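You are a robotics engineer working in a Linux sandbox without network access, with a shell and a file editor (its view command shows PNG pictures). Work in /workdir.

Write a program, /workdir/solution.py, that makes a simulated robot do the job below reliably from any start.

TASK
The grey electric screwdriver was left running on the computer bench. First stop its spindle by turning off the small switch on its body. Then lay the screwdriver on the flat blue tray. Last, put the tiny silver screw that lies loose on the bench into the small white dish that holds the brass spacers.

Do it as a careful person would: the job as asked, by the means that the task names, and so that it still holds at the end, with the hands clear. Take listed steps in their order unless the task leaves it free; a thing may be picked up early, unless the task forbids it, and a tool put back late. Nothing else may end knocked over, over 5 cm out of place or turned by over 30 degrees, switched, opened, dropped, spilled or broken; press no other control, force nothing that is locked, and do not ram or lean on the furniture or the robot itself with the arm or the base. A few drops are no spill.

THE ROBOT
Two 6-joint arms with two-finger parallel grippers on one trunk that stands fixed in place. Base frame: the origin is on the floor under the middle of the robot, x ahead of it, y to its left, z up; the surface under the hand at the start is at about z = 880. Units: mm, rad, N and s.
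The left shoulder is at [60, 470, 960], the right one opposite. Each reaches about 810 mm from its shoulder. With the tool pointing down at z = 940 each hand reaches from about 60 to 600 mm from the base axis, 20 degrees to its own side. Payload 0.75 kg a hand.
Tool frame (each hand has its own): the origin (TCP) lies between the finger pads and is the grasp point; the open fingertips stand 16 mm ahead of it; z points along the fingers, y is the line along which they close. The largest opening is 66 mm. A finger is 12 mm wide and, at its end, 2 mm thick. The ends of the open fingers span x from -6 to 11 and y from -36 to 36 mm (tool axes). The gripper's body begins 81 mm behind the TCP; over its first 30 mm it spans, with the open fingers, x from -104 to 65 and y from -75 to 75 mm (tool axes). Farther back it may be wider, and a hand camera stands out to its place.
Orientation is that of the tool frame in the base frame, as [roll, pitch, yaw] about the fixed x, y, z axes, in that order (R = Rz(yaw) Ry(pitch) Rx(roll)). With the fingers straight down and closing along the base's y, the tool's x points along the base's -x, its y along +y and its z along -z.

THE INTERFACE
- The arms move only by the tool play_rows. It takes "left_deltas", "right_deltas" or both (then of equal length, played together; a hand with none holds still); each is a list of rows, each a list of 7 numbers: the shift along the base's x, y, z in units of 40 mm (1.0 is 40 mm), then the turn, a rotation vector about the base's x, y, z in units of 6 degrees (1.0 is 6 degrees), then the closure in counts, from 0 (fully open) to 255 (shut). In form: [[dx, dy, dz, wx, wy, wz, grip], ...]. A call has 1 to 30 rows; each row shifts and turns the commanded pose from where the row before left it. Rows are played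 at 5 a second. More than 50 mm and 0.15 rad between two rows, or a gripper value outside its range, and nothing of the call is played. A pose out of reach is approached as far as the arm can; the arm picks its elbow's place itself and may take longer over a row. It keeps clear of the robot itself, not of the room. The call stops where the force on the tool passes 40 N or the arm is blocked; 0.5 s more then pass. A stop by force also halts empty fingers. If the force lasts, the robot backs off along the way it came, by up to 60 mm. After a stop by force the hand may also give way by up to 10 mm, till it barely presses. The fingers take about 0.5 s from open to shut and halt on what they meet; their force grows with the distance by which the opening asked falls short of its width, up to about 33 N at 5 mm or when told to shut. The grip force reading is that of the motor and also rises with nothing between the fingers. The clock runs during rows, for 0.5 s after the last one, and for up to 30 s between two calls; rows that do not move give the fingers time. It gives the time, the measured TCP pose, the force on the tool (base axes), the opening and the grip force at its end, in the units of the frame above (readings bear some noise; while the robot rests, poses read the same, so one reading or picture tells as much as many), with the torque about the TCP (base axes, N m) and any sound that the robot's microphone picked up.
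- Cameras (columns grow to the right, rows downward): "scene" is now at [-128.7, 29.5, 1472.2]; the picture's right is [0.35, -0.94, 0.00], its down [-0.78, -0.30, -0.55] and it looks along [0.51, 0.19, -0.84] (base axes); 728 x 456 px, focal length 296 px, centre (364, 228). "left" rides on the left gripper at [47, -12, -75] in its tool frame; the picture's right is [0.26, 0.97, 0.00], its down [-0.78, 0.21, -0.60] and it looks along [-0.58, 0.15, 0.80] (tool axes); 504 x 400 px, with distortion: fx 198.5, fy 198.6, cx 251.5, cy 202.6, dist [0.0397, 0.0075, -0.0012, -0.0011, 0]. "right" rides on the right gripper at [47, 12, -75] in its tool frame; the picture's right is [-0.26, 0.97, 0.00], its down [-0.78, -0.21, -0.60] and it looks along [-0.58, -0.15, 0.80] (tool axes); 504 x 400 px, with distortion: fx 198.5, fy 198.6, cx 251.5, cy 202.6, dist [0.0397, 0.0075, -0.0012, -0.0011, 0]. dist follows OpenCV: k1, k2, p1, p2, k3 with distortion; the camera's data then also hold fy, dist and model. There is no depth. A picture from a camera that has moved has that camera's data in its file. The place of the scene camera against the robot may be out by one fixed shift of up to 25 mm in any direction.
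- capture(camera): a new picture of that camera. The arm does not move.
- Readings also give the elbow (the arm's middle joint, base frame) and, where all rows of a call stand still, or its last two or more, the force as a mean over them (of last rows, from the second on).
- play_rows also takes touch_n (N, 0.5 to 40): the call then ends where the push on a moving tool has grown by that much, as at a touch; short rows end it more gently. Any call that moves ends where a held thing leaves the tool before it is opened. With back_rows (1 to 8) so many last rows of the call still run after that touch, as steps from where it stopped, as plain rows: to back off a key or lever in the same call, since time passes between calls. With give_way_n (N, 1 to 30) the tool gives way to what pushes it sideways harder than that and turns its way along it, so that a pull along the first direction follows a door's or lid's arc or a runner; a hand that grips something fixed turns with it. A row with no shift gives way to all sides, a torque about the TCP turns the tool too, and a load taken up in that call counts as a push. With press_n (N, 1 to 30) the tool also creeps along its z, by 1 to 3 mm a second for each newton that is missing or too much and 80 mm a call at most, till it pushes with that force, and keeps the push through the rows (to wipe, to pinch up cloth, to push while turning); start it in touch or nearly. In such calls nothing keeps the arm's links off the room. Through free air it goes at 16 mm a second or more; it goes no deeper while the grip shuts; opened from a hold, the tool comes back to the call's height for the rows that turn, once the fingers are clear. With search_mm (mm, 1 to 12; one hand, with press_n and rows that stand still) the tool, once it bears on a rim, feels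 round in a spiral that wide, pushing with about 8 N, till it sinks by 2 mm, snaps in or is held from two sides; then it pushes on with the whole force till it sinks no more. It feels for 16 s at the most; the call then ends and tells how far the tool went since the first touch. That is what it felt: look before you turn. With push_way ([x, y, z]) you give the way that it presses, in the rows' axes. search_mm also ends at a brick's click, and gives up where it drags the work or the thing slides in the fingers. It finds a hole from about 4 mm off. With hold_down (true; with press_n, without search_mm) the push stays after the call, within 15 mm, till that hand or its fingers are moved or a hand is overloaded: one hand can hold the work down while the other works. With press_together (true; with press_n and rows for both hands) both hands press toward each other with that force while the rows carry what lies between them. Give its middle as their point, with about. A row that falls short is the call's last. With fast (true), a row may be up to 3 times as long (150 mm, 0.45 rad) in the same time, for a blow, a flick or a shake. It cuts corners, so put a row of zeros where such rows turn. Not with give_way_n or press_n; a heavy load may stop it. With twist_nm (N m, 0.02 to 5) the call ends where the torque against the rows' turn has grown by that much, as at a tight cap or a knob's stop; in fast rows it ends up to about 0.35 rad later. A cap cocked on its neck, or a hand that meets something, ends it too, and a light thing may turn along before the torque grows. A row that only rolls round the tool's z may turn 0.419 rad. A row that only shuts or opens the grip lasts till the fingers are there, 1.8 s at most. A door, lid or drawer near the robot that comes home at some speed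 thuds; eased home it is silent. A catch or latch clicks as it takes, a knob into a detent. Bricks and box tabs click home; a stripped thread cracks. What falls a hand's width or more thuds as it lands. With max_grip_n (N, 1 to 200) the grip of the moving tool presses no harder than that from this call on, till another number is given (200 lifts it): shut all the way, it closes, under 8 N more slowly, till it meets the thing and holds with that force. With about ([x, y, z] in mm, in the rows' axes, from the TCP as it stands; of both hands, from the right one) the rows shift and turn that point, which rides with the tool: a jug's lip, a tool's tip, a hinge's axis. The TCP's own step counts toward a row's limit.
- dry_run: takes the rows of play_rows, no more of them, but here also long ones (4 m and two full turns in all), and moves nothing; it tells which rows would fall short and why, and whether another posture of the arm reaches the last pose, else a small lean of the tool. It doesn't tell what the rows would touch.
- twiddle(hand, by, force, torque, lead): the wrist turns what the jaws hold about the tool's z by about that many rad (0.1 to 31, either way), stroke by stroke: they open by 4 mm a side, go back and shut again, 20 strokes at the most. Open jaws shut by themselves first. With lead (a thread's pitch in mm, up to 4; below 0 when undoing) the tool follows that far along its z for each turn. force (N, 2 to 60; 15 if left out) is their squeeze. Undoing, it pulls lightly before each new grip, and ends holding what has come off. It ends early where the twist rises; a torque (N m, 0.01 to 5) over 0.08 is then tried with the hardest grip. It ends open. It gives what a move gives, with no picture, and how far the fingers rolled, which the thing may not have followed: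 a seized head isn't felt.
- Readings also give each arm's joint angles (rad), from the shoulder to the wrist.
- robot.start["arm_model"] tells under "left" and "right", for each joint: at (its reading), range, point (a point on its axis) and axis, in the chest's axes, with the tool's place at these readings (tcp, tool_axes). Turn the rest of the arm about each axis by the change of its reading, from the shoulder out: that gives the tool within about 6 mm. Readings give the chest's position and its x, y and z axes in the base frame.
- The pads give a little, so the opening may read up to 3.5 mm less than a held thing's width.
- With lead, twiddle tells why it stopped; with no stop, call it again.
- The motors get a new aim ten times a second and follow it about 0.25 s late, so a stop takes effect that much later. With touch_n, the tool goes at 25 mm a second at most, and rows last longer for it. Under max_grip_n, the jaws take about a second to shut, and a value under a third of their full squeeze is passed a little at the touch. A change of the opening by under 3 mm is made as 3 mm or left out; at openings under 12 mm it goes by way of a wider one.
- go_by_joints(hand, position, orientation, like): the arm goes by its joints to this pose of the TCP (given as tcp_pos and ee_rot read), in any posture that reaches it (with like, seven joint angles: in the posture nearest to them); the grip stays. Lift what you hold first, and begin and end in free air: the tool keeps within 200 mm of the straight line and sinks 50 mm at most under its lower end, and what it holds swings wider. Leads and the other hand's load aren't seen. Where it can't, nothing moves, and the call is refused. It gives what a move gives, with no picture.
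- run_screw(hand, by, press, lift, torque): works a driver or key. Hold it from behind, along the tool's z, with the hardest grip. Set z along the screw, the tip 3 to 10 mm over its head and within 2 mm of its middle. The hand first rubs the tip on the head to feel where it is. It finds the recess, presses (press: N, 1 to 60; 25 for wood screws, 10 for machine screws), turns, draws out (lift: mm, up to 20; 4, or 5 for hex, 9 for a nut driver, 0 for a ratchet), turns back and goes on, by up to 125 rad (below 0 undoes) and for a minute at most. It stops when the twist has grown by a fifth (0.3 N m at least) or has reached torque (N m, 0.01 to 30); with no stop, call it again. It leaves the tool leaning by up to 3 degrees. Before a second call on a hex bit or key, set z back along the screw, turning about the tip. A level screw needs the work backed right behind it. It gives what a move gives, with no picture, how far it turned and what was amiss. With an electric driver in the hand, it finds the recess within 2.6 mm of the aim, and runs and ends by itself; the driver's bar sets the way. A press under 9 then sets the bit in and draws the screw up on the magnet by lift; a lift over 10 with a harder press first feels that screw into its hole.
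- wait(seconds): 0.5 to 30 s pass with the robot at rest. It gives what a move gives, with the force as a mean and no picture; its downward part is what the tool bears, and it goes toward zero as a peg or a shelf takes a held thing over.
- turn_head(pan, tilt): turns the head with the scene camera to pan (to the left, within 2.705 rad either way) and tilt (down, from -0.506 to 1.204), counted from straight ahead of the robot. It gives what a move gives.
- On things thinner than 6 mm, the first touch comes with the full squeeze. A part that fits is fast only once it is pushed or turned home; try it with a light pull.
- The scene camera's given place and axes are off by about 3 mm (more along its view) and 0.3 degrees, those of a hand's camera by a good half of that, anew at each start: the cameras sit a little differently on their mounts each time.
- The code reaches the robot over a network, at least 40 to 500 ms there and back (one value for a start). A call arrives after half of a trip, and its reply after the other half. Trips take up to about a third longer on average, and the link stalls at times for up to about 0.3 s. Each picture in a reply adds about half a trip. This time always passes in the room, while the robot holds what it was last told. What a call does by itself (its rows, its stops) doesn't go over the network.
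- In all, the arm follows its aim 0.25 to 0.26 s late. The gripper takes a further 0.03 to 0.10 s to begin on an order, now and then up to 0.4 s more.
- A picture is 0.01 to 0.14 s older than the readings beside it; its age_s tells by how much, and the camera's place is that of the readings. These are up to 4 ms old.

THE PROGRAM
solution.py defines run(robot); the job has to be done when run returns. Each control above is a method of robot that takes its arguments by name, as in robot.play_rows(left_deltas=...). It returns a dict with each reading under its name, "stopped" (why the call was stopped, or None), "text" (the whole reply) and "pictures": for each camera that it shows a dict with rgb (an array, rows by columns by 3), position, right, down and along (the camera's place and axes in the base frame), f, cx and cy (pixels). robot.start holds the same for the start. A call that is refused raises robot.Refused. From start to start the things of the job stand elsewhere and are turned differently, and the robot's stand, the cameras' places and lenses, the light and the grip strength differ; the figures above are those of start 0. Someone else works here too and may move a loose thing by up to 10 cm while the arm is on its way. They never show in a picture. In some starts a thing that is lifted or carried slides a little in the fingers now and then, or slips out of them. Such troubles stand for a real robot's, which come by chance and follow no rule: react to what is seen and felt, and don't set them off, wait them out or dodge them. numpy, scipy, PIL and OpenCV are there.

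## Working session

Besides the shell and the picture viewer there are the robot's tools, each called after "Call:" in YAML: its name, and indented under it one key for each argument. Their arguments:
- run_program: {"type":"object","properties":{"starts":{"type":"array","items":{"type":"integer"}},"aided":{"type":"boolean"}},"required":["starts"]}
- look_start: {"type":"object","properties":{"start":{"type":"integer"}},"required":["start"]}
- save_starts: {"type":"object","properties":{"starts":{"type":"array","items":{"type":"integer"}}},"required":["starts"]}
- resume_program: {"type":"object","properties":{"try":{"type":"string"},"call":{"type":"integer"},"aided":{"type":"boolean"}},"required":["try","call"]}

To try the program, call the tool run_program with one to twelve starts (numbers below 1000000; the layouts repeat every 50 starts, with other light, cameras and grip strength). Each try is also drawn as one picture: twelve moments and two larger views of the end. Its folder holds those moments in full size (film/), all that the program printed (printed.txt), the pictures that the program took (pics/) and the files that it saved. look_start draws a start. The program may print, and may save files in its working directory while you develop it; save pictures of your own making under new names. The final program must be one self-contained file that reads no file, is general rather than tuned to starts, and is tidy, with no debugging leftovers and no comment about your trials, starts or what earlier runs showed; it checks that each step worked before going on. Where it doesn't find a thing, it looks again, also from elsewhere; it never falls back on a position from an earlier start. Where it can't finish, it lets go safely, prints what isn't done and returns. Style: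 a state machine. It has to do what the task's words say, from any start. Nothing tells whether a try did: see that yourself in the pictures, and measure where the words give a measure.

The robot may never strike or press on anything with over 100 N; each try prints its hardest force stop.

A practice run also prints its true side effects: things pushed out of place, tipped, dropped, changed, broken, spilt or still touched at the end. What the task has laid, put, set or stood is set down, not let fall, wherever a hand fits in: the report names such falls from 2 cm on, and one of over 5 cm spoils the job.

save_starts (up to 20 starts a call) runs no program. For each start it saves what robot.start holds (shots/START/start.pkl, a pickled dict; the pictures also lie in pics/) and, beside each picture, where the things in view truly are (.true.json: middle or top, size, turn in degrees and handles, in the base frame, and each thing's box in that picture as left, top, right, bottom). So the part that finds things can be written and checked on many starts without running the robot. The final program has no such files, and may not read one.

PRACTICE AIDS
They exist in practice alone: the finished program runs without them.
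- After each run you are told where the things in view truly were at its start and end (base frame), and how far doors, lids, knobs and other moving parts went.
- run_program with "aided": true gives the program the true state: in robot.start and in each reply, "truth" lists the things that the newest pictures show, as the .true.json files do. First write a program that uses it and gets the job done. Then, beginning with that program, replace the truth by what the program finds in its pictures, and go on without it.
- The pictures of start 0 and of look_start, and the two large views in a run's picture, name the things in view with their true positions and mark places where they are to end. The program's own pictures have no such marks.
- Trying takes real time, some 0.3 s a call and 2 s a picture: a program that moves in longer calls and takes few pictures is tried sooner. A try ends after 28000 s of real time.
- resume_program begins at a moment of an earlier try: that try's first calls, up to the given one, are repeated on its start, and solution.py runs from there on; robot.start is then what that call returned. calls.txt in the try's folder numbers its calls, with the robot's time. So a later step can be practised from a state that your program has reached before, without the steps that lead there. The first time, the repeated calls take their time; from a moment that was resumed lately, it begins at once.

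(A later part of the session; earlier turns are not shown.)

View /workdir/v/a.png

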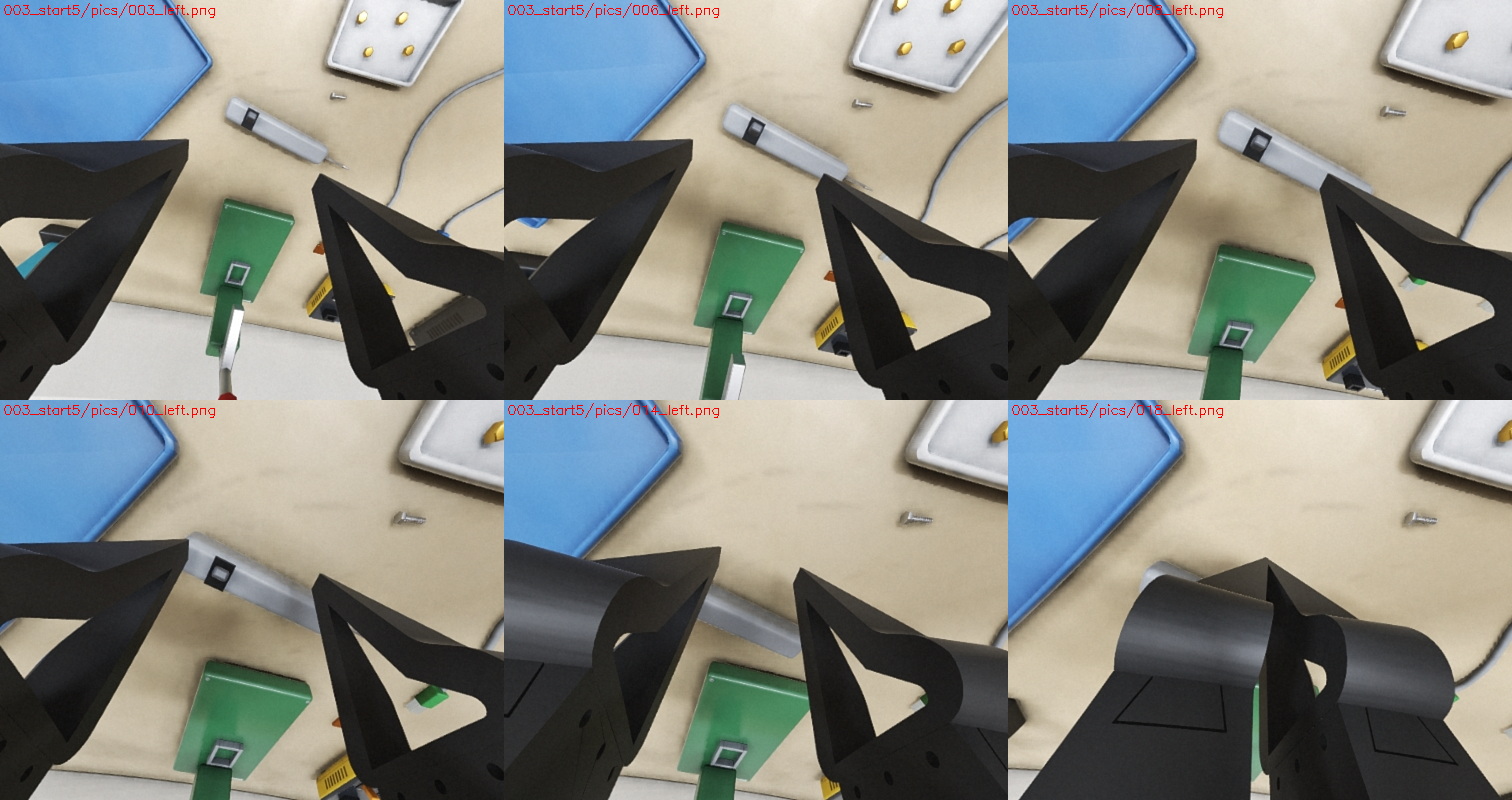

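```bash
cd /workdir; cat > truecam.py <<'E'
import json,pickle,glob,numpy as np,cv2
from scipy.optimize import least_squares
from scipy.spatial.transform import Rotation as Rot
def camR(p): 
    R=np.array([p['right'],p['down'],p['along']],float).T
    u,_,v=np.linalg.svd(R);return u@v
def proj(p,R,t,X):
    Y=(np.atleast_2d(X)-t)@R
    x=Y[:,0]/Y[:,2];y=Y[:,1]/Y[:,2]
    if 'dist' in p:
        k1,k2,p1,p2,_=p['dist'];r2=x*x+y*y;s=1+k1*r2+k2*r2*r2
        x,y=x*s+2*p1*x*y+p2*(r2+2*x*x),y*s+p1*(r2+2*y*y)+2*p2*x*y
    return np.c_[p['f']*x+p['cx'],p.get('fy',p['f'])*y+p['cy']]
def corners(t):
    a=np.radians(t['yaw']);R=Rot.from_euler('z',a).as_matrix()
    s=np.array(t['size'])/2
    if t['name']=='network plug': s=np.array([14,42,12])/2
    return np.array([[i,j,k] for i in(-1,1) for j in (-1,1) for k in (-1,1)])*s@R.T+t['centre']
def solve(p,things):
    R0=camR(p);t0=np.array(p['position'],float)
    H,W=400,504
    use=[t for t in things if 'box' in t and t['box'][0]>0 and t['box'][1]>0 and t['box'][2]<W and t['box'][3]<H]
    def res(x):
        R=Rot.from_rotvec(x[:3]).as_matrix()@R0;t=t0+x[3:]
        r=[]
        for th in use:
            b=np.array(th['box'],float)
            if th['name'] in('brass board spacer','hex screw','cable lug','network plug','electric screwdriver switch','cable tester power switch','air duster switch'):
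                r+=list(proj(p,R,t,th['centre'])[0]-(b[:2]+b[2:])/2)
            elif th['name'] in ('parts dish',):
                q=proj(p,R,t,corners(th));r+=list((np.r_[q.min(0),q.max(0)]-b)*0.5)
        return np.r_[r,x[3:]/30,x[:3]/0.3]
    s=least_squares(res,np.zeros(6),loss='soft_l1')
    n=len(s.fun)-6
    cov=np.linalg.inv(s.jac.T@s.jac)*0.7**2
    return s.x,n,np.sqrt(np.mean(s.fun[:n]**2)) if n else 0,np.sqrt(np.diag(cov)),R0,t0
if __name__=='__main__':
    np.set_printoptions(precision=1,suppress=True,linewidth=200)
    for s in range(40):
        d=pickle.load(open(f'shots/{s}/start.pkl','rb'));p=d['pictures']['left']
        x,n,rms,sd,R0,t0=solve(p,json.load(open(f'shots/{s}/pics/000_left.true.json'))['things'])
        tcp=np.array(d['left_tcp_pos']);tt=t0+x[3:]+Rot.from_rotvec(x[:3]).apply(tcp-t0)
        print(s,n,round(rms,2),'rot',np.degrees(x[:3]),'cam',x[3:],'tcp',tt-tcp,'sd',np.degrees(sd[:3]),sd[3:],p['f'],p['cx'])
E
python3 truecam.py
```

```text
0 20 0.59 rot [2.1 0.1 1.8] cam [-2.1  0.7 -2. ] tcp [-2.7  5.  -1.5] sd [0.7 0.8 0.2] [4.7 4.2 2.9] 198.5 251.5
1 10 0.41 rot [ 1.2 -1.3  2.7] cam [5.6 0.3 2.1] tcp [6.6 4.1 3.5] sd [1.3 1.4 0.3] [7.3 7.6 7. ] 198.5 251.5
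2 14 0.52 rot [0.5 0.8 2.3] cam [ 3.5 -6.6  2.7] tcp [ 1.9 -4.1  2.2] sd [0.6 0.6 0.2] [3.4 3.8 2.3] 198.5 251.5
3 8 0.2 rot [ 1.2 -0.2  0.3] cam [ 3.  -4.4  1.6] tcp [ 3.2 -2.5  2. ] sd [1.7 1.5 0.9] [ 8.5 14.4  9.3] 198.5 251.5
4 20 0.63 rot [ 1.8 -3.9  0.2] cam [-7.5 -2.7 -7.2] tcp [-2.5 -0.2 -3.4] sd [0.7 0.8 0.3] [4.4 4.3 3.3] 198.5 251.5
5 16 0.34 rot [-3.6  2.1  1.5] cam [0.9 1.  2.7] tcp [-2.2 -2.5  0.3] sd [0.5 0.7 0.2] [4.8 3.4 2.6] 198.5 251.5
6 18 0.39 rot [ 2.1 -3.8  0.9] cam [-5.1  3.5 -6.8] tcp [-0.5  7.  -2.9] sd [1.3 1.1 0.3] [5.9 7.5 3.1] 198.5 251.5
7 22 0.37 rot [-1.3  1.   0.4] cam [ 4.  -0.7 -0.4] tcp [ 2.6 -2.1 -1.5] sd [0.7 0.9 0.2] [5.9 4.3 3.8] 198.5 251.5
8 20 0.46 rot [ 0.2 -2.9 -0.9] cam [-1.2 -0.5 -0.2] tcp [ 2.8 -1.   2.3] sd [1.2 1.  0.3] [5.1 7.5 3.8] 198.5 251.5
9 10 0.79 rot [-2.1  0.7  1.7] cam [ 3.4 -2.3  3.2] tcp [ 2.1 -3.6  2.2] sd [1.7 1.  0.6] [ 5.3 12.   4.9] 198.5 251.5
10 18 0.35 rot [-0.   0.8  0. ] cam [3.1 7.2 4.9] tcp [1.9 7.2 4.2] sd [1.6 1.2 0.3] [ 7.1 10.2  3.7] 198.5 251.5
11 20 0.53 rot [ 1.   0.3 -0.5] cam [-2.9  0.2 -0.5] tcp [-3.1  1.1 -0.4] sd [1.4 1.  0.5] [5.1 9.2 4.4] 198.5 251.5
12 22 0.5 rot [ 0.4 -0.4 -0.3] cam [-0.8 -1.8  0.5] tcp [-0.2 -1.6  1. ] sd [0.7 0.8 0.2] [4.5 4.6 3.1] 198.5 251.5
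13 12 0.29 rot [ 0.5 -2.2 -0.3] cam [-4.7  0.3 -2.5] tcp [-1.8  0.7 -0.4] sd [1.2 1.1 0.2] [5.9 6.9 3.4] 198.5 251.5
14 20 0.56 rot [-0.1 -1.  -4.8] cam [-4.4  5.2 -0.1] tcp [-2.2  1.1  0.7] sd [1.2 1.1 0.3] [6.2 7.8 4.7] 198.5 251.5
15 20 0.39 rot [-2.1 -0.4 -1.8] cam [-1.1  7.4  7.2] tcp [-0.2  3.3  7.2] sd [1.8 0.8 0.2] [ 4.6 10.2  3.5] 198.5 251.5
16 12 1.59 rot [-3.   0.8  0.8] cam [12.2 -7.8 12.9] tcp [ 11.  -11.2  11.7] sd [0.9 1.5 0.4] [9.6 5.2 5.2] 198.5 251.5
17 18 2.96 rot [ 1.4 -0.4 -0.9] cam [-0.8  6.1 -1. ] tcp [-0.1  7.2 -0.4] sd [0.7 0.9 0.3] [4.7 4.7 4.6] 198.5 251.5
18 22 0.66 rot [ 0.5 -2.4 -1.4] cam [-4.4  2.4 -2.9] tcp [-1.   1.8 -0.8] sd [1.1 0.9 0.2] [5.4 6.8 3.4] 198.5 251.5
19 14 0.46 rot [ 5.2 -1.3 -3.4] cam [11.2  0.6 -1.9] tcp [13.8  4.4  0.6] sd [0.9 0.9 0.4] [4.8 5.9 4.3] 198.5 251.5
20 8 0.52 rot [ 0.6 -3.2 -0.9] cam [ 0.1  9.2 -3. ] tcp [ 4.4  9.2 -0.1] sd [2.2 1.7 1. ] [ 8.  17.8  7.5] 198.5 251.5
21 18 0.59 rot [ 3.  -0.7  3.5] cam [-0.5 -2.8 -3.8] tcp [-0.6  3.9 -2.4] sd [1.  1.2 0.4] [6.4 6.8 4.2] 198.5 251.5
22 22 0.4 rot [-3.4  1.7  0.6] cam [-4.1  2.5 -0.8] tcp [-6.5 -1.6 -2.8] sd [0.8 1.  0.3] [5.6 5.4 3.8] 198.5 251.5
23 16 0.26 rot [ 1.8 -0.8 -2.3] cam [-2.8  4.2 -4.8] tcp [-1.2  4.7 -3.7] sd [0.7 0.9 0.2] [5.9 5.1 3.2] 198.5 251.5
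24 16 0.85 rot [ 0.9 -2.7  2.3] cam [-3.2  6.6  1.6] tcp [-0.4  9.7  4.1] sd [1.2 1.2 0.4] [6.2 7.7 5.6] 198.5 251.5
25 12 0.27 rot [-0.1 -3.7  1. ] cam [-11.4  -2.7  -7.3] tcp [-6.8 -2.  -4.1] sd [1.1 1.  0.3] [6.3 7.7 3.8] 198.5 251.5
26 20 0.41 rot [-0.3 -0.9  2.5] cam [-1.5 -2.2 -0.2] tcp [-1.  -0.5  0.5] sd [1.1 1.1 0.3] [5.9 6.6 4.5] 198.5 251.5
27 16 0.45 rot [ 4.5 -1.6  1.4] cam [ 6.7 -5.4 -5.5] tcp [ 8.4  1.7 -2.9] sd [0.9 0.7 0.2] [3.7 5.3 2.8] 198.5 251.5
28 16 0.19 rot [-0.1  0.8  0.8] cam [-2.1 -0.7 -3.6] tcp [-3.4 -0.2 -4.2] sd [0.9 1.5 0.3] [10.1  6.4  4.5] 198.5 251.5
29 20 1.41 rot [ 0.3  1.1 -7. ] cam [-4.4 17.9 -3.3] tcp [-4.7 12.7 -4.1] sd [1.2 1.3 0.4] [7.6 8.7 6. ] 198.5 251.5
30 22 0.42 rot [-1.3 -0.5  0.2] cam [-5.  -2.6  5.6] tcp [-4.5 -4.1  5.7] sd [0.9 1.  0.3] [6.5 6.5 4.9] 198.5 251.5
31 16 0.36 rot [-2.5  1.5  0.2] cam [ 3.7  4.5 -2.9] tcp [ 1.6  1.3 -4.5] sd [0.5 0.6 0.2] [4.  3.  2.5] 198.5 251.5
32 22 0.5 rot [-3.2 -0.7  0.8] cam [-7.4 -1.   2.2] tcp [-6.6 -4.5  2.2] sd [0.7 1.3 0.3] [8.3 5.1 5.4] 198.5 251.5
33 16 0.32 rot [ 0.6 -1.5  0.9] cam [-8.1 -0.7 -0.4] tcp [-6.4  0.8  1. ] sd [1.1 1.2 0.2] [7.4 7.2 3.6] 198.5 251.5
34 12 0.42 rot [-1.1  1.2 -1.9] cam [ 2.3 -2.2  2.1] tcp [ 1.  -5.1  1. ] sd [0.6 0.8 0.3] [4.8 3.9 2.6] 198.5 251.5
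35 20 0.45 rot [ 2.2 -2.7 -0.5] cam [-0.3  4.3 -5.7] tcp [ 3.3  6.8 -2.8] sd [0.7 1.1 0.3] [7.2 5.8 4.8] 198.5 251.5
36 16 0.52 rot [-2.9 -2.1 -0.7] cam [-3.9 -3.   0.6] tcp [-1.1 -7.3  1.8] sd [0.8 0.8 0.2] [4.7 5.  3.1] 198.5 251.5
37 22 0.84 rot [-3.9  0.4 -2.7] cam [-6.3  6.8 -3.2] tcp [-6.3 -0.6 -4.2] sd [0.9 0.7 0.2] [4.  5.2 3.3] 198.5 251.5
38 22 0.58 rot [ 2.4 -2.1 -1.7] cam [ 0.5 -4.2 -2.9] tcp [ 3.6 -2.5 -0.6] sd [0.6 0.8 0.2] [4.2 3.9 2.8] 198.5 251.5
39 12 0.25 rot [-3.1 -0.2  1.3] cam [-10.1   5.2  -0.6] tcp [-10.1   2.1  -1.1] sd [1.  0.9 0.2] [5.2 6.  2.8] 198.5 251.5
```

```bash
cd /workdir; cat > reach.py <<'E'
import json,numpy as np
def things(s):
    th={}
    for c in ('scene','left','right'):
        for t in json.load(open(f'shots/{s}/pics/000_{c}.true.json'))['things']: th.setdefault(t['name'],t)
    return th
SL=np.array([60,470]);SR=np.array([60,-470])
if __name__=='__main__':
  for s in range(40):
    th=things(s);d=th['electric screwdriver'];t=th['repair tray']
    a=np.radians(d['yaw']);g=np.array(d['centre'][:2])-20*np.array([np.cos(a),np.sin(a)])
    b=np.radians(t['yaw']);Rt=np.array([[np.cos(b),-np.sin(b)],[np.sin(b),np.cos(b)]])
    best=(1e9,)
    for r in np.radians(np.arange(0,360,5)):
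        u=np.array([np.cos(r),np.sin(r)]);v=np.array([-u[1],u[0]])
        P=np.array([-72*u+13*v,-72*u-13*v,112*u,68*u+13*v,68*u-13*v,22*v,-22*v])
        lo=-np.array([150,95])+20-P.min(0);hi=np.array([150,95])-20-P.max(0)
        if (lo>hi).any(): continue
        q=np.clip(Rt.T@(SL-t['centre'][:2]),lo,hi);w=Rt@q+t['centre'][:2]
        best=min(best,(round(np.linalg.norm(w-SL)),round(np.degrees(r+b)),w.round().tolist()))
    sc=th.get('hex screw');di=th['parts dish']
    print(s,'driver L %.0f R %.0f'%(np.linalg.norm(g-SL),np.linalg.norm(g-SR)),'tray L %.0f R %.0f'%(np.linalg.norm(t['centre'][:2]-SL),np.linalg.norm(t['centre'][:2]-SR)),'nearest L',best,'screw L %.0f dish L %.0f'%(np.linalg.norm(sc['centre'][:2]-SL) if sc else 0,np.linalg.norm(di['centre'][:2]-SL)))
E
python3 reach.py
```

```text
0 driver L 416 R 769 tray L 597 R 552 nearest L (525, 8, [325.0, 17.0]) screw L 212 dish L 375
1 driver L 490 R 642 tray L 664 R 385 nearest L (589, 264, [235.0, -93.0]) screw L 318 dish L 367
2 driver L 499 R 720 tray L 643 R 432 nearest L (578, 7, [250.0, -75.0]) screw L 262 dish L 437
3 driver L 467 R 788 tray L 637 R 454 nearest L (561, -7, [280.0, -46.0]) screw L 232 dish L 403
4 driver L 529 R 764 tray L 695 R 509 nearest L (626, 11, [362.0, -78.0]) screw L 329 dish L 490
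5 driver L 440 R 713 tray L 656 R 509 nearest L (582, -35, [383.0, -14.0]) screw L 362 dish L 309
6 driver L 534 R 659 tray L 732 R 449 nearest L (660, -3, [342.0, -127.0]) screw L 341 dish L 437
7 driver L 458 R 744 tray L 622 R 522 nearest L (568, -152, [343.0, -23.0]) screw L 360 dish L 317
8 driver L 564 R 757 tray L 687 R 557 nearest L (614, 8, [399.0, -42.0]) screw L 379 dish L 475
9 driver L 430 R 727 tray L 664 R 457 nearest L (586, 340, [317.0, -57.0]) screw L 301 dish L 409
10 driver L 485 R 723 tray L 664 R 557 nearest L (586, 338, [413.0, 2.0]) screw L 327 dish L 373
11 driver L 460 R 884 tray L 651 R 540 nearest L (580, 6, [357.0, -29.0]) screw L 318 dish L 379
12 driver L 618 R 671 tray L 838 R 481 nearest L (760, 333, [460.0, -176.0]) screw L 452 dish L 556
13 driver L 458 R 718 tray L 676 R 485 nearest L (610, 13, [326.0, -79.0]) screw L 304 dish L 406
14 driver L 415 R 833 tray L 604 R 569 nearest L (528, 0, [353.0, 31.0]) screw L 278 dish L 375
15 driver L 495 R 641 tray L 659 R 396 nearest L (582, -103, [251.0, -80.0]) screw L 351 dish L 339
16 driver L 476 R 710 tray L 685 R 494 nearest L (616, 4, [344.0, -77.0]) screw L 392 dish L 318
17 driver L 604 R 665 tray L 815 R 456 nearest L (737, 339, [415.0, -176.0]) screw L 476 dish L 566
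18 driver L 508 R 749 tray L 673 R 540 nearest L (597, -1, [383.0, -32.0]) screw L 289 dish L 361
19 driver L 576 R 701 tray L 777 R 518 nearest L (699, -21, [453.0, -108.0]) screw L 424 dish L 533
20 driver L 508 R 675 tray L 655 R 424 nearest L (592, 10, [251.0, -91.0]) screw L 0 dish L 405
21 driver L 527 R 783 tray L 680 R 529 nearest L (601, -10, [387.0, -35.0]) screw L 411 dish L 490
22 driver L 456 R 796 tray L 674 R 512 nearest L (600, -81, [355.0, -53.0]) screw L 341 dish L 377
23 driver L 464 R 763 tray L 608 R 565 nearest L (531, 359, [353.0, 27.0]) screw L 262 dish L 370
24 driver L 628 R 646 tray L 823 R 485 nearest L (753, 5, [419.0, -193.0]) screw L 519 dish L 561
25 driver L 432 R 758 tray L 635 R 512 nearest L (563, 6, [322.0, -28.0]) screw L 322 dish L 399
26 driver L 523 R 754 tray L 728 R 485 nearest L (666, 19, [358.0, -126.0]) screw L 421 dish L 467
27 driver L 520 R 780 tray L 561 R 542 nearest L (485, 273, [292.0, 44.0]) screw L 395 dish L 325
28 driver L 430 R 854 tray L 559 R 551 nearest L (482, 355, [302.0, 53.0]) screw L 292 dish L 349
29 driver L 489 R 849 tray L 707 R 591 nearest L (630, 4, [442.0, -31.0]) screw L 404 dish L 410
30 driver L 406 R 758 tray L 641 R 490 nearest L (564, -26, [342.0, -18.0]) screw L 324 dish L 286
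31 driver L 451 R 829 tray L 571 R 512 nearest L (517, -154, [289.0, 6.0]) screw L 285 dish L 376
32 driver L 488 R 786 tray L 613 R 501 nearest L (547, 7, [290.0, -26.0]) screw L 305 dish L 430
33 driver L 466 R 754 tray L 623 R 503 nearest L (549, 1, [308.0, -20.0]) screw L 311 dish L 405
34 driver L 490 R 688 tray L 611 R 532 nearest L (536, -5, [327.0, 5.0]) screw L 387 dish L 290
35 driver L 412 R 806 tray L 614 R 516 nearest L (539, 353, [317.0, -4.0]) screw L 314 dish L 397
36 driver L 489 R 737 tray L 696 R 518 nearest L (617, -12, [391.0, -51.0]) screw L 413 dish L 381
37 driver L 503 R 737 tray L 756 R 483 nearest L (692, 17, [375.0, -146.0]) screw L 316 dish L 467
38 driver L 489 R 737 tray L 664 R 491 nearest L (607, 24, [315.0, -81.0]) screw L 291 dish L 424
39 driver L 383 R 734 tray L 627 R 463 nearest L (552, 350, [279.0, -37.0]) screw L 296 dish L 435
```

```bash
cd /workdir; cat > solution.py <<'E'
import numpy as np, pickle
from scipy.spatial.transform import Rotation as Rot
np.set_printoptions(precision=1,suppress=True,linewidth=200)
def Rof(e): return Rot.from_euler('xyz',e).as_matrix()
def down(yaw): return Rot.from_euler('z',yaw).as_matrix()@np.diag([-1.,1,-1])
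def run(robot):
    s=robot.start
    log=[]
    st=dict(p=np.array(s['left_tcp_pos']),R=Rof(s['left_ee_rot']))
    def play(rows,tag,**k):
        rows=np.array(rows,float)
        r=robot.play_rows(left_deltas=rows.tolist(),**k)
        for row in rows:
            st['p']=st['p']+row[:3]*40; st['R']=Rot.from_rotvec(row[3:6]*np.radians(6)).as_matrix()@st['R']
        e=np.degrees(Rot.from_matrix(Rof(r['left_ee_rot'])@st['R'].T).as_rotvec())
        print(tag,r['clock'],'cmd',st['p'],'err',np.array(r['left_tcp_pos'])-st['p'],e,'F',r['left_force'],'T',r['left_torque'],'q',r['left_joint angles'],r['stopped'] or '', [ (k,r[k]) for k in r if k not in s and 'mean' not in k and 'allow' not in k])
        log.append((tag,st['p'].copy(),st['R'].copy(),{k:v for k,v in r.items() if k!='truth'}))
        return r
    def go(p,R,g=0,tag='go',**k):
        dp=np.array(p)-st['p']; w=Rot.from_matrix(R@st['R'].T).as_rotvec()
        n=int(max(1,np.ceil(np.linalg.norm(dp)/25),np.ceil(np.linalg.norm(w)/0.12)))
        return play([list(dp/n/40)+list(w/n/np.radians(6))+[g]]*n,tag,**k)
    go([370,300,1100],down(0))
    go([370,300,960],down(0))
    for i in range(4): play([[0]*7]*3,'still')
    for ax in range(3):
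        for sg in (1,-1):
            for i in range(8):
                d=[0]*7;d[ax]=sg*2/40
                play([d],'step%d%+d'%(ax,sg))
    for tgt in ([350,280,950],[390,310,970],[360,330,940]):
        go(tgt,down(0))
        rows=[];prev=np.zeros(3)
        for a in (8,-7,6,-5,4,-3,2,-1,0):
            cur=np.array([1,-1,1])*a/40; rows.append(list(cur-prev)+[0,0,0,0]);prev=cur
        play(rows,'dither')
        play([[0]*7]*5,'still')
    go([400,290,930],down(0),255)
    play([[0,0,-5/40,0,0,0,255]]*10,'touch',touch_n=4)
    play([[0,0,0,0,0,0,255]]*2,'still')
    play([[0,0,-2/40,0,0,0,255]],'push')
    play([[0,0,-2/40,0,0,0,255]],'push')
    play([[0,0,-2/40,0,0,0,255]],'push')
    play([[0,0,-2/40,0,0,0,255]],'push')
    play([[0,0,10/40,0,0,0,255]]*4,'up')
    play([[0,0,0,0,0,0,255]]*5,'still')
    r=play([[0,0,-5/40,0,0,0,255]]*12,'touch',touch_n=8)
    print(r['text'])
    play([[0,0,10/40,0,0,0,255]]*4,'up')
    pickle.dump(log,open('log.pkl','wb'))
E
```

```text
(no output)
```

Call:
run_program:
  starts: [0]

```text
start 0: the program ran to its end; ended at 78 s after 74 calls; force stops 0; side effects: none; picture: runs/004_start0/film.png
truly, at the start (base frame, mm): electric screwdriver middle [394.0, 202.0, 893.0], turned -91.0 degrees; repair tray middle [390.0, -27.0, 887.0], turned 8.0 degrees; hex screw middle [237.0, 354.0, 884.0], turned 92.0 degrees; parts dish middle [320.0, 200.0, 887.0], turned 80.0 degrees; brass board spacer middle [331.0, 229.0, 887.0], turned 156.0 degrees; patch cable middle [330.0, 480.0, 883.0]; brass board spacer middle [307.0, 213.0, 887.0], turned 133.0 degrees; laptop service hatch middle [390.0, -342.0, 912.0], turned to -0.0 degrees (shut 0.0, open 110.0); laptop base middle [398.0, -380.0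, 895.0], turned -90.0 degrees; brass board spacer middle [332.0, 191.0, 887.0], turned 110.0 degrees; brass board spacer middle [309.0, 173.0, 887.0], turned 87.0 degrees; network plug middle [477.0, 420.0, 886.0], turned -90.0 degrees; cable lug middle [550.0, 370.0, 887.0], turned 90.0 degrees; network plug middle [477.0, 540.0, 886.0], turned -90.0 degrees; crimping press lever middle [621.0, 230.0, 1087.0], turned to -0.0 degrees (shut 0.0, open 50.0); audio lead middle [318.0, -764.0, 883.0]
truly, at the end (base frame, mm): electric screwdriver middle [394.0, 202.0, 893.0], turned -91.0 degrees; repair tray middle [390.0, -27.0, 887.0], turned 8.0 degrees; hex screw middle [237.0, 354.0, 884.0], turned 92.0 degrees; parts dish middle [320.0, 200.0, 887.0], turned 80.0 degrees; brass board spacer middle [331.0, 229.0, 887.0], turned 156.0 degrees; brass board spacer middle [332.0, 191.0, 887.0], turned 110.0 degrees; brass board spacer middle [307.0, 213.0, 887.0], turned 133.0 degrees; network plug middle [477.0, 420.0, 886.0], turned -90.0 degrees; brass board spacer middle [309.0, 173.0, 887.0], turned 87.0 degrees; cable lug middle [550.0, 370.0, 887.0], turned 90.0 degrees; patch cable middle [330.0, 480.0, 883.0]; crimping press lever middle [621.0, 230.0, 1087.0], turned to -0.0 degrees (shut 0.0, open 50.0); crimping press middle [618.0, 230.0, 945.0], turned -90.0 degrees; network plug middle [477.0, 540.0, 886.0], turned -90.0 degrees; cable tester power switch middle [634.0, 437.0, 923.0], turned to -28.0 degrees (shut -28.0, open 28.0); laptop service hatch middle [390.0, -342.0, 912.0], turned to -0.0 degrees (shut 0.0, open 110.0)
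truly, parts that move: laptop service hatch turns from 0 (shut) to 110 (open) degrees: -0 at the start, -0 to -0 on the way, -0 at the end; crimping press lever turns from 0 (shut) to 50 (open) degrees: -0 at the start, -0 to -0 on the way, -0 at the end; cable tester power switch turns from -28 (shut) to 28 (open) degrees: -28 at the start, -28 to -28 on the way, -28 at the end
 0.4 -0. ] F [-1.3, -0.4, 0.2] T [0.05, 0.34, 0.08] q [0.487, 0.168, 0.0, 1.819, 0.0, 1.164, 0.487]  []
push 70.6 cmd [400. 290. 876.] err [-1.7  0.9 49.1] [ 0.1  0.1 -0. ] F [4.2, -1.2, 3.7] T [0.1, 0.41, 0.02] q [0.487, 0.168, 0.0, 1.819, 0.0, 1.159, 0.487]  []
push 71.4 cmd [400. 290. 874.] err [-0.8  0.5 51. ] [ 0.  -0.2 -0. ] F [4.0, -0.5, 5.2] T [0.08, 0.41, -0.01] q [0.487, 0.168, 0.0, 1.82, 0.0, 1.152, 0.487]  []
push 72.3 cmd [400. 290. 872.] err [-1.   0.5 52.1] [-0.1 -0.3 -0. ] F [4.6, -1.2, 4.9] T [0.12, 0.38, 0.01] q [0.487, 0.168, 0.0, 1.822, 0.0, 1.148, 0.487]  []
up 73.8 cmd [400. 290. 912.] err [-4.6  2.4 37.3] [0.8 1.4 0. ] F [0.7, 0.7, -8.9] T [-0.26, -0.33, -0.04] q [0.487, 0.145, 0.0, 1.763, 0.0, 1.262, 0.487]  []
still 75.4 cmd [400. 290. 912.] err [-4.3  2.4 38.4] [0.8 1.3 0. ] F [1.8, 0.2, -8.3] T [-0.24, -0.26, 0.03] q [0.487, 0.143, 0.0, 1.761, 0.0, 1.264, 0.487]  []
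touch 76.7 cmd [400. 290. 852.] err [-3.3  1.  97.1] [ 0.4  0.8 -0. ] F [0.9, -1.2, -1.8] T [-0.05, -0.29, -0.01] q [0.487, 0.143, 0.0, 1.766, 0.002, 1.248, 0.487] stopped in row 3 (left hand): the force on the tool changed by as much as was asked; the commanded pose now lies on the row's line, as far along as the tool got [('stopped in row 3 (left hand)', "the force on the tool changed by as much as was asked; the commanded pose now lies on the row's line, as far along as the tool got")]
clock: 76.7
left_tcp_pos: [396.7, 291.0, 949.1]
left_ee_rot: [3.135, -0.014, -3.142]
left_force: [0.9, -1.2, -1.8]
left_torque: [-0.05, -0.29, -0.01]
left_opening: 0.0
left_gripper_force: 25.5
left_joint angles: [0.487, 0.143, 0.0, 1.766, 0.002, 1.248, 0.487]
left_elbow: [150.1, 422.2, 1248.1]
right_tcp_pos: [300.5, -470.5, 1158.1]
right_ee_rot: [3.138, -0.009, -3.141]
right_force: [0.4, -0.6, 0.3]
right_torque: [0.02, 0.0, -0.01]
right_opening: 66.0
right_gripper_force: 0.0
right_joint angles: [-0.005, -0.335, 0.0, 1.583, 0.003, 1.902, -0.005]
right_elbow: [18.1, -470.0, 1263.0]
left joints allow a turn about the tool's z of: [3.491, -2.443]
chest position: [0.1, -0.0, 960.1]
chest axes: [[1.0, 0.0, 0.0], [0.0, 1.0, 0.0], [0.0, 0.0, 1.0]]
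head pan, tilt: [0.36, 0.995]
stopped in row 3 (left hand): the force on the tool changed by as much as was asked; the commanded pose now lies on the row's line, as far along as the tool got
up 78.1 cmd [400. 290. 892.] err [-2.9  1.1 88.4] [0.9 1.8 0.1] F [0.1, -0.1, -8.7] T [-0.27, -0.3, 0.02] q [0.487, 0.127, 0.0, 1.679, 0.002, 1.37, 0.487]  []
```

```bash
cd /workdir; cut -c1-190 runs/004_start0/printed.txt | head -72 | sed 's/, 0.0,/,/; s/  */ /g'
```

```text
go 1.6 cmd [ 370. 300. 1100.] err [-4.3 2. -1.1] [ 0.3 0.3 -0.1] F [-10.3, 5.9, -7.4] T [0.1, 0.38, -0.04] q [0.503, -0.023, 1.468, -0.002, 1.703, 0.501] []
go 3.5 cmd [370. 300. 960.] err [-2.9 0.8 5.7] [-0.1 -0.4 -0.1] F [1.0, 0.1, 7.0] T [0.09, 0.34, -0.01] q [0.504, 0.017, 1.871, -0.002, 1.248, 0.503] []
still 4.7 cmd [370. 300. 960.] err [-3. 0.6 4.6] [-0.1 -0.4 -0.1] F [2.1, 0.2, 5.3] T [0.11, 0.38, 0.0] q [0.504, 0.017, 1.873, -0.002, 1.244, 0.503] []
still 6.0 cmd [370. 300. 960.] err [-3.1 0.6 4.3] [ 0. -0.3 -0.1] F [1.5, 1.0, 4.6] T [0.08, 0.33, -0.01] q [0.504, 0.019, 1.874, -0.002, 1.244, 0.503] []
still 7.2 cmd [370. 300. 960.] err [-3.2 0.7 3.9] [ 0. -0.3 -0.1] F [0.7, 0.6, 5.9] T [0.05, 0.28, 0.01] q [0.506, 0.019, 1.874, -0.002, 1.244, 0.503] []
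still 8.5 cmd [370. 300. 960.] err [-3.3 0.7 3.6] [ 0. -0.3 -0.1] F [-0.9, 1.8, 4.5] T [0.06, 0.3, -0.01] q [0.506, 0.019, 1.876, -0.002, 1.244, 0.503] []
step0+1 9.3 cmd [372. 300. 960.] err [-5.1 0.8 0.6] [ 0.2 0.1 -0.1] F [-9.6, 4.2, -1.0] T [0.09, 0.33, 0.09] q [0.504, 0.028, 1.876, -0.002, 1.243, 0.503] []
step0+1 10.2 cmd [374. 300. 960.] err [-5.7 1. 0.3] [ 0.2 0.2 -0. ] F [-11.8, 4.4, -2.5] T [0.01, 0.17, 0.1] q [0.503, 0.031, 1.873, -0.002, 1.243, 0.503] []
step0+1 11.1 cmd [376. 300. 960.] err [-5.8 1.7 -0.5] [ 0.3 0.2 -0. ] F [-10.7, 5.4, -2.3] T [0.04, 0.25, 0.05] q [0.499, 0.037, 1.868, -0.002, 1.243, 0.499] []
step0+1 11.9 cmd [378. 300. 960.] err [-5.5 1.4 -1.6] [0.3 0.3 0. ] F [-11.9, 5.0, -1.8] T [0.07, 0.29, 0.09] q [0.496, 0.045, 1.861, -0.002, 1.243, 0.496] []
step0+1 12.8 cmd [380. 300. 960.] err [-5.4 1.2 -1.5] [0.2 0.2 0. ] F [-11.0, 5.1, -3.2] T [0.02, 0.16, 0.03] q [0.494, 0.051, 1.854, -0.002, 1.243, 0.494] []
step0+1 13.6 cmd [382. 300. 960.] err [-5.2 1.3 -1.2] [0.2 0.1 0.1] F [-11.4, 5.6, -2.4] T [-0.05, -0.02, 0.05] q [0.49, 0.054, 1.848, -0.002, 1.243, 0.492] []
step0+1 14.5 cmd [384. 300. 960.] err [-4.8 1.3 -1.3] [0.2 0. 0. ] F [-11.3, 5.4, -3.2] T [-0.13, -0.12, 0.09] q [0.487, 0.061, 1.841, -0.002, 1.243, 0.489] []
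step0+1 15.3 cmd [386. 300. 960.] err [-4.3 1.3 -0.8] [ 0.1 -0.1 0.1] F [-11.9, 4.8, -3.8] T [-0.21, -0.33, 0.05] q [0.485, 0.066, 1.833, -0.002, 1.244, 0.485] []
step0-1 16.2 cmd [384. 300. 960.] err [-2.1 1.2 -0.7] [ 0.1 -0.1 0.1] F [-2.0, 1.1, 0.5] T [-0.08, -0.01, 0.06] q [0.485, 0.066, 1.831, -0.002, 1.244, 0.485] []
step0-1 17.0 cmd [382. 300. 960.] err [-0.8 1.5 -1.6] [0.2 0. 0.1] F [6.4, -3.2, 4.2] T [0.02, 0.16, 0.03] q [0.485, 0.066, 1.834, -0.002, 1.244, 0.485] []
step0-1 17.9 cmd [380. 300. 960.] err [-0.5 0.9 -2.4] [0.3 0.2 0. ] F [8.5, -3.6, 3.4] T [0.04, 0.15, -0.03] q [0.489, 0.066, 1.838, -0.002, 1.244, 0.489] []
step0-1 18.8 cmd [378. 300. 960.] err [-0.4 1.4 -4.4] [ 0.5 0.6 -0. ] F [10.6, -4.5, 2.7] T [0.15, 0.36, -0.02] q [0.49, 0.066, 1.845, -0.002, 1.244, 0.489] []
step0-1 19.6 cmd [376. 300. 960.] err [-0.9 1.9 -6.6] [ 0.7 0.9 -0. ] F [13.5, -6.2, 2.6] T [0.15, 0.37, -0.01] q [0.49, 0.066, 1.854, -0.002, 1.243, 0.49] []
step0-1 20.5 cmd [374. 300. 960.] err [-0.8 1.7 -7.8] [ 0.8 1.1 -0. ] F [13.9, -6.1, 1.0] T [0.16, 0.37, -0.04] q [0.494, 0.065, 1.859, -0.002, 1.241, 0.494] []
step0-1 21.3 cmd [372. 300. 960.] err [-0.9 1.5 -7.8] [ 0.8 1.1 -0.1] F [13.6, -5.9, 2.4] T [0.19, 0.4, 0.0] q [0.497, 0.059, 1.866, -0.002, 1.241, 0.497] []
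step0-1 22.2 cmd [370. 300. 960.] err [-1.3 1.2 -7.6] [ 0.8 1.1 -0.1] F [13.8, -6.1, 1.6] T [0.18, 0.38, -0.02] q [0.503, 0.054, 1.873, -0.002, 1.239, 0.501] []
step1+1 23.1 cmd [370. 302. 960.] err [-2. -0.4 -7.8] [ 0.8 1.1 -0.1] F [13.3, -7.8, 1.7] T [0.11, 0.4, 0.06] q [0.503, 0.051, 1.876, -0.002, 1.237, 0.501] []
step1+1 23.9 cmd [370. 304. 960.] err [-2.4 -0.4 -7.5] [ 0.8 1.1 -0. ] F [12.2, -7.7, 1.4] T [0.15, 0.37, 0.05] q [0.497, 0.045, 1.881, -0.002, 1.237, 0.497] []
step1+1 24.8 cmd [370. 306. 960.] err [-2. -0.6 -7.3] [ 0.8 1.1 -0. ] F [11.9, -7.9, 1.2] T [0.16, 0.35, 0.06] q [0.492, 0.044, 1.883, -0.002, 1.237, 0.494] []
step1+1 25.6 cmd [370. 308. 960.] err [-1.3 -1. -7.3] [0.7 1. 0.1] F [10.3, -6.4, 0.4] T [0.09, 0.26, 0.11] q [0.487, 0.044, 1.885, -0.003, 1.237, 0.489] []
step1+1 26.5 cmd [370. 310. 960.] err [-1.5 -1.1 -6.7] [0.7 1. 0.1] F [12.8, -7.6, 1.3] T [0.11, 0.31, 0.03] q [0.482, 0.038, 1.888, -0.003, 1.237, 0.483] []
step1+1 27.3 cmd [370. 312. 960.] err [-1.7 -0.6 -6.9] [ 0.7 1. -0. ] F [12.8, -7.6, 0.9] T [0.09, 0.26, 0.05] q [0.476, 0.035, 1.894, -0.003, 1.236, 0.476] []
step1+1 28.2 cmd [370. 314. 960.] err [-2.2 -0.3 -7.2] [0.7 1.1 0. ] F [12.5, -7.1, 1.4] T [0.12, 0.37, 0.05] q [0.471, 0.031, 1.899, -0.003, 1.234, 0.471] []
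step1+1 29.1 cmd [370. 316. 960.] err [-1.7 -1.1 -6.8] [ 0.7 1. -0. ] F [12.0, -7.0, 0.6] T [0.08, 0.25, 0.08] q [0.468, 0.03, 1.901, -0.003, 1.234, 0.468] []
step1-1 29.9 cmd [370. 314. 960.] err [-1.8 1. -6.9] [ 0.7 1. -0. ] F [8.8, -2.9, 0.0] T [0.1, 0.28, 0.0] q [0.468, 0.028, 1.901, -0.003, 1.234, 0.468] []
step1-1 30.8 cmd [370. 312. 960.] err [-2.3 2.1 -6.7] [ 0.7 1. -0.1] F [7.2, -2.3, -1.0] T [0.09, 0.28, -0.02] q [0.471, 0.028, 1.901, -0.003, 1.234, 0.469] []
step1-1 31.6 cmd [370. 310. 960.] err [-3.3 2.2 -6.7] [ 0.7 0.9 -0.1] F [4.2, -0.8, -1.5] T [0.07, 0.21, -0.03] q [0.476, 0.028, 1.901, -0.003, 1.234, 0.475] []
step1-1 32.5 cmd [370. 308. 960.] err [-4. 2.5 -6.4] [ 0.7 0.9 -0. ] F [-2.5, 2.7, -4.8] T [0.01, 0.06, 0.01] q [0.482, 0.028, 1.901, -0.003, 1.234, 0.482] []
step1-1 33.3 cmd [370. 306. 960.] err [-3.8 3.2 -5.7] [0.6 0.8 0. ] F [-5.5, 4.5, -4.9] T [-0.07, -0.02, -0.03] q [0.485, 0.028, 1.897, -0.003, 1.234, 0.485] []
step1-1 34.2 cmd [370. 304. 960.] err [-4.1 2.6 -4.9] [0.5 0.6 0. ] F [-6.9, 4.8, -5.4] T [-0.08, -0.03, -0.02] q [0.492, 0.028, 1.895, -0.003, 1.234, 0.49] []
step1-1 35.1 cmd [370. 302. 960.] err [-4.3 2.3 -3.7] [ 0.4 0.4 -0.1] F [-7.3, 5.2, -4.7] T [-0.08, -0.09, 0.01] q [0.497, 0.028, 1.892, -0.003, 1.234, 0.497] []
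step1-1 35.9 cmd [370. 300. 960.] err [-3. 2.6 -2.1] [ 0.3 0.1 -0.1] F [-8.7, 4.9, -5.2] T [-0.23, -0.32, -0.08] q [0.501, 0.028, 1.885, -0.003, 1.234, 0.499] []
step2+1 36.8 cmd [370. 300. 962.] err [-3.1 1.6 -2.6] [ 0.3 0.2 -0.1] F [-8.1, 4.5, -5.0] T [-0.19, -0.33, -0.02] q [0.503, 0.028, 1.88, -0.003, 1.239, 0.503] []
step2+1 37.6 cmd [370. 300. 964.] err [-3. 1.5 -3.4] [ 0.3 0.2 -0.1] F [-7.9, 4.9, -5.8] T [-0.23, -0.33, -0.03] q [0.503, 0.028, 1.874, -0.003, 1.244, 0.503] []
step2+1 38.5 cmd [370. 300. 966.] err [-2.5 1.3 -3.6] [ 0.3 0.2 -0.1] F [-8.1, 5.7, -5.4] T [-0.2, -0.33, -0.04] q [0.503, 0.028, 1.869, -0.003, 1.251, 0.503] []
step2+1 39.3 cmd [370. 300. 968.] err [-2.7 1.6 -5. ] [ 0.4 0.4 -0.1] F [-7.2, 3.1, -5.4] T [-0.23, -0.35, -0.02] q [0.503, 0.028, 1.866, -0.003, 1.257, 0.503] []
step2+1 40.2 cmd [370. 300. 970.] err [-3.1 1.7 -6.2] [ 0.5 0.6 -0.1] F [-6.1, 3.7, -7.3] T [-0.21, -0.34, 0.01] q [0.503, 0.028, 1.864, -0.003, 1.264, 0.503] []
step2+1 41.0 cmd [370. 300. 972.] err [-3.3 1.8 -6.8] [ 0.6 0.7 -0.1] F [-5.9, 2.5, -6.9] T [-0.23, -0.33, -0.02] q [0.503, 0.028, 1.859, -0.003, 1.271, 0.503] []
step2+1 41.9 cmd [370. 300. 974.] err [-2.8 1.6 -7.4] [ 0.6 0.7 -0.1] F [-4.5, 2.3, -6.2] T [-0.23, -0.35, 0.0] q [0.503, 0.028, 1.854, -0.003, 1.276, 0.503] []
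step2+1 42.8 cmd [370. 300. 976.] err [-2.7 1.6 -7.9] [ 0.6 0.7 -0.1] F [-3.8, 1.4, -6.9] T [-0.22, -0.33, -0.01] q [0.503, 0.028, 1.848, -0.003, 1.283, 0.501] []
step2-1 43.6 cmd [370. 300. 974.] err [-2.5 1.5 -5.4] [ 0.6 0.7 -0.1] F [2.2, -2.7, -1.2] T [0.1, 0.24, -0.02] q [0.503, 0.028, 1.847, -0.003, 1.283, 0.501] []
step2-1 44.5 cmd [370. 300. 972.] err [-1.4 0.8 -3.1] [ 0.5 0.5 -0.1] F [5.8, -4.4, 2.8] T [0.21, 0.36, 0.05] q [0.503, 0.028, 1.847, -0.003, 1.279, 0.501] []
step2-1 45.3 cmd [370. 300. 970.] err [-1.1 0.7 -1.6] [ 0.4 0.3 -0.1] F [6.9, -3.4, 5.1] T [0.14, 0.35, -0.03] q [0.503, 0.028, 1.848, -0.003, 1.274, 0.503] []
step2-1 46.2 cmd [370. 300. 968.] err [-1.7 0.9 -1. ] [ 0.4 0.3 -0.1] F [6.9, -3.2, 4.0] T [0.16, 0.37, 0.01] q [0.503, 0.028, 1.854, -0.003, 1.269, 0.503] []
step2-1 47.0 cmd [370. 300. 966.] err [-1.4 1.2 -0.9] [ 0.3 0.1 -0.1] F [5.5, -3.0, 4.3] T [0.15, 0.35, -0.02] q [0.503, 0.028, 1.859, -0.003, 1.26, 0.503] []
step2-1 47.9 cmd [370. 300. 964.] err [-1.6 1. -0. ] [ 0.2 -0. -0.1] F [5.8, -0.9, 3.9] T [0.17, 0.39, -0.03] q [0.503, 0.028, 1.864, -0.003, 1.255, 0.503] []
step2-1 48.8 cmd [370. 300. 962.] err [-1.4 0.7 0.6] [ 0.2 -0.1 -0.1] F [6.4, -2.5, 5.6] T [0.17, 0.38, -0.02] q [0.503, 0.028, 1.868, -0.003, 1.248, 0.503] []
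step2-1 49.6 cmd [370. 300. 960.] err [-1.7 0.9 1.5] [ 0.1 -0.2 -0.1] F [4.4, -0.5, 5.5] T [0.17, 0.37, -0.03] q [0.504, 0.028, 1.873, -0.003, 1.241, 0.503] []
go 50.7 cmd [350. 280. 950.] err [-0.7 1.9 -1.6] [ 0.5 0.3 -0. ] F [8.4, -4.2, 3.3] T [0.21, 0.34, -0.04] q [0.578, 0.028, 1.918, -0.003, 1.204, 0.579] []
dither 53.1 cmd [350. 280. 950.] err [-3.2 1.7 -5. ] [0.6 0.5 0.1] F [1.2, -0.3, -2.3] T [-0.01, 0.06, 0.04] q [0.583, 0.028, 1.93, -0.003, 1.197, 0.585] []
still 54.8 cmd [350. 280. 950.] err [-3.1 1.7 -4.9] [0.6 0.5 0.1] F [0.7, -0.6, -1.2] T [-0.03, 0.03, 0.04] q [0.583, 0.028, 1.93, -0.003, 1.197, 0.585] []
go 56.0 cmd [390. 310. 970.] err [-4.5 1.6 -1.7] [ 0.2 -0.1 0. ] F [-12.6, 4.7, -4.2] T [-0.18, -0.33, 0.02] q [0.454, 0.052, 1.817, -0.003, 1.271, 0.456] []
dither 58.5 cmd [390. 310. 970.] err [-2.4 1.4 -4.6] [ 0.5 0.5 -0. ] F [0.4, 0.1, -0.8] T [-0.02, -0.04, -0.02] q [0.452, 0.068, 1.806, -0.003, 1.278, 0.452] []
still 60.1 cmd [390. 310. 970.] err [-2.4 1.3 -4.5] [ 0.4 0.5 -0. ] F [-0.3, 0.4, -0.8] T [0.01, -0.04, -0.02] q [0.454, 0.068, 1.806, -0.003, 1.278, 0.452] []
go 61.2 cmd [360. 330. 940.] err [-0.9 -1.6 -4.6] [ 0.7 1. -0. ] F [11.4, -6.2, -0.1] T [0.14, 0.31, 0.06] q [0.445, 0.009, 1.99, -0.003, 1.166, 0.445] []
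dither 63.6 cmd [360. 330. 940.] err [-2.4 1.8 -5.6] [0.6 0.7 0. ] F [1.8, -1.8, -5.1] T [-0.12, -0.24, -0.01] q [0.436, -0.002, 2.005, -0.003, 1.154, 0.436] []
still 65.3 cmd [360. 330. 940.] err [-2.3 1.7 -5.3] [0.5 0.7 0. ] F [1.6, -0.5, -4.3] T [-0.12, -0.25, 0.0] q [0.436, -0.002, 2.005, -0.003, 1.155, 0.436] []
go 66.5 cmd [400. 290. 930.] err [-3.6 2.1 -0.1] [-0.1 -0.2 0. ] F [-11.8, 5.9, -2.5] T [-0.29, -0.3, 0.01] q [0.487, 0.152, 1.824, 0.0, 1.164, 0.487] []
touch 67.8 cmd [400. 290. 880.] err [-3.1 1.8 44.6] [ 0.3 0.4 -0. ] F [-6.4, 4.8, -4.7] T [-0.3, -0.32, 0.02] q [0.487, 0.168, 1.82, 0.0, 1.162, 0.487] stopped in row 3 (left hand): t
still 68.9 cmd [400. 290. 880.] err [-3. 1.8 44.9] [ 0.3 0.4 -0. ] F [-6.8, 4.4, -5.1] T [-0.26, -0.32, 0.05] q [0.487, 0.168, 1.82, 0.0, 1.164, 0.487] []
push 69.7 cmd [400. 290. 878.] err [-2.9 1.7 47. ] [ 0.3 0.4 -0. ] F [-1.3, -0.4, 0.2] T [0.05, 0.34, 0.08] q [0.487, 0.168, 1.819, 0.0, 1.164, 0.487] []
push 70.6 cmd [400. 290. 876.] err [-1.7 0.9 49.1] [ 0.1 0.1 -0. ] F [4.2, -1.2, 3.7] T [0.1, 0.41, 0.02] q [0.487, 0.168, 1.819, 0.0, 1.159, 0.487] []
push 71.4 cmd [400. 290. 874.] err [-0.8 0.5 51. ] [ 0. -0.2 -0. ] F [4.0, -0.5, 5.2] T [0.08, 0.41, -0.01] q [0.487, 0.168, 1.82, 0.0, 1.152, 0.487] []
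push 72.3 cmd [400. 290. 872.] err [-1. 0.5 52.1] [-0.1 -0.3 -0. ] F [4.6, -1.2, 4.9] T [0.12, 0.38, 0.01] q [0.487, 0.168, 1.822, 0.0, 1.148, 0.487] []
up 73.8 cmd [400. 290. 912.] err [-4.6 2.4 37.3] [0.8 1.4 0. ] F [0.7, 0.7, -8.9] T [-0.26, -0.33, -0.04] q [0.487, 0.145, 1.763, 0.0, 1.262, 0.487] []
still 75.4 cmd [400. 290. 912.] err [-4.3 2.4 38.4] [0.8 1.3 0. ] F [1.8, 0.2, -8.3] T [-0.24, -0.26, 0.03] q [0.487, 0.143, 1.761, 0.0, 1.264, 0.487] []
```

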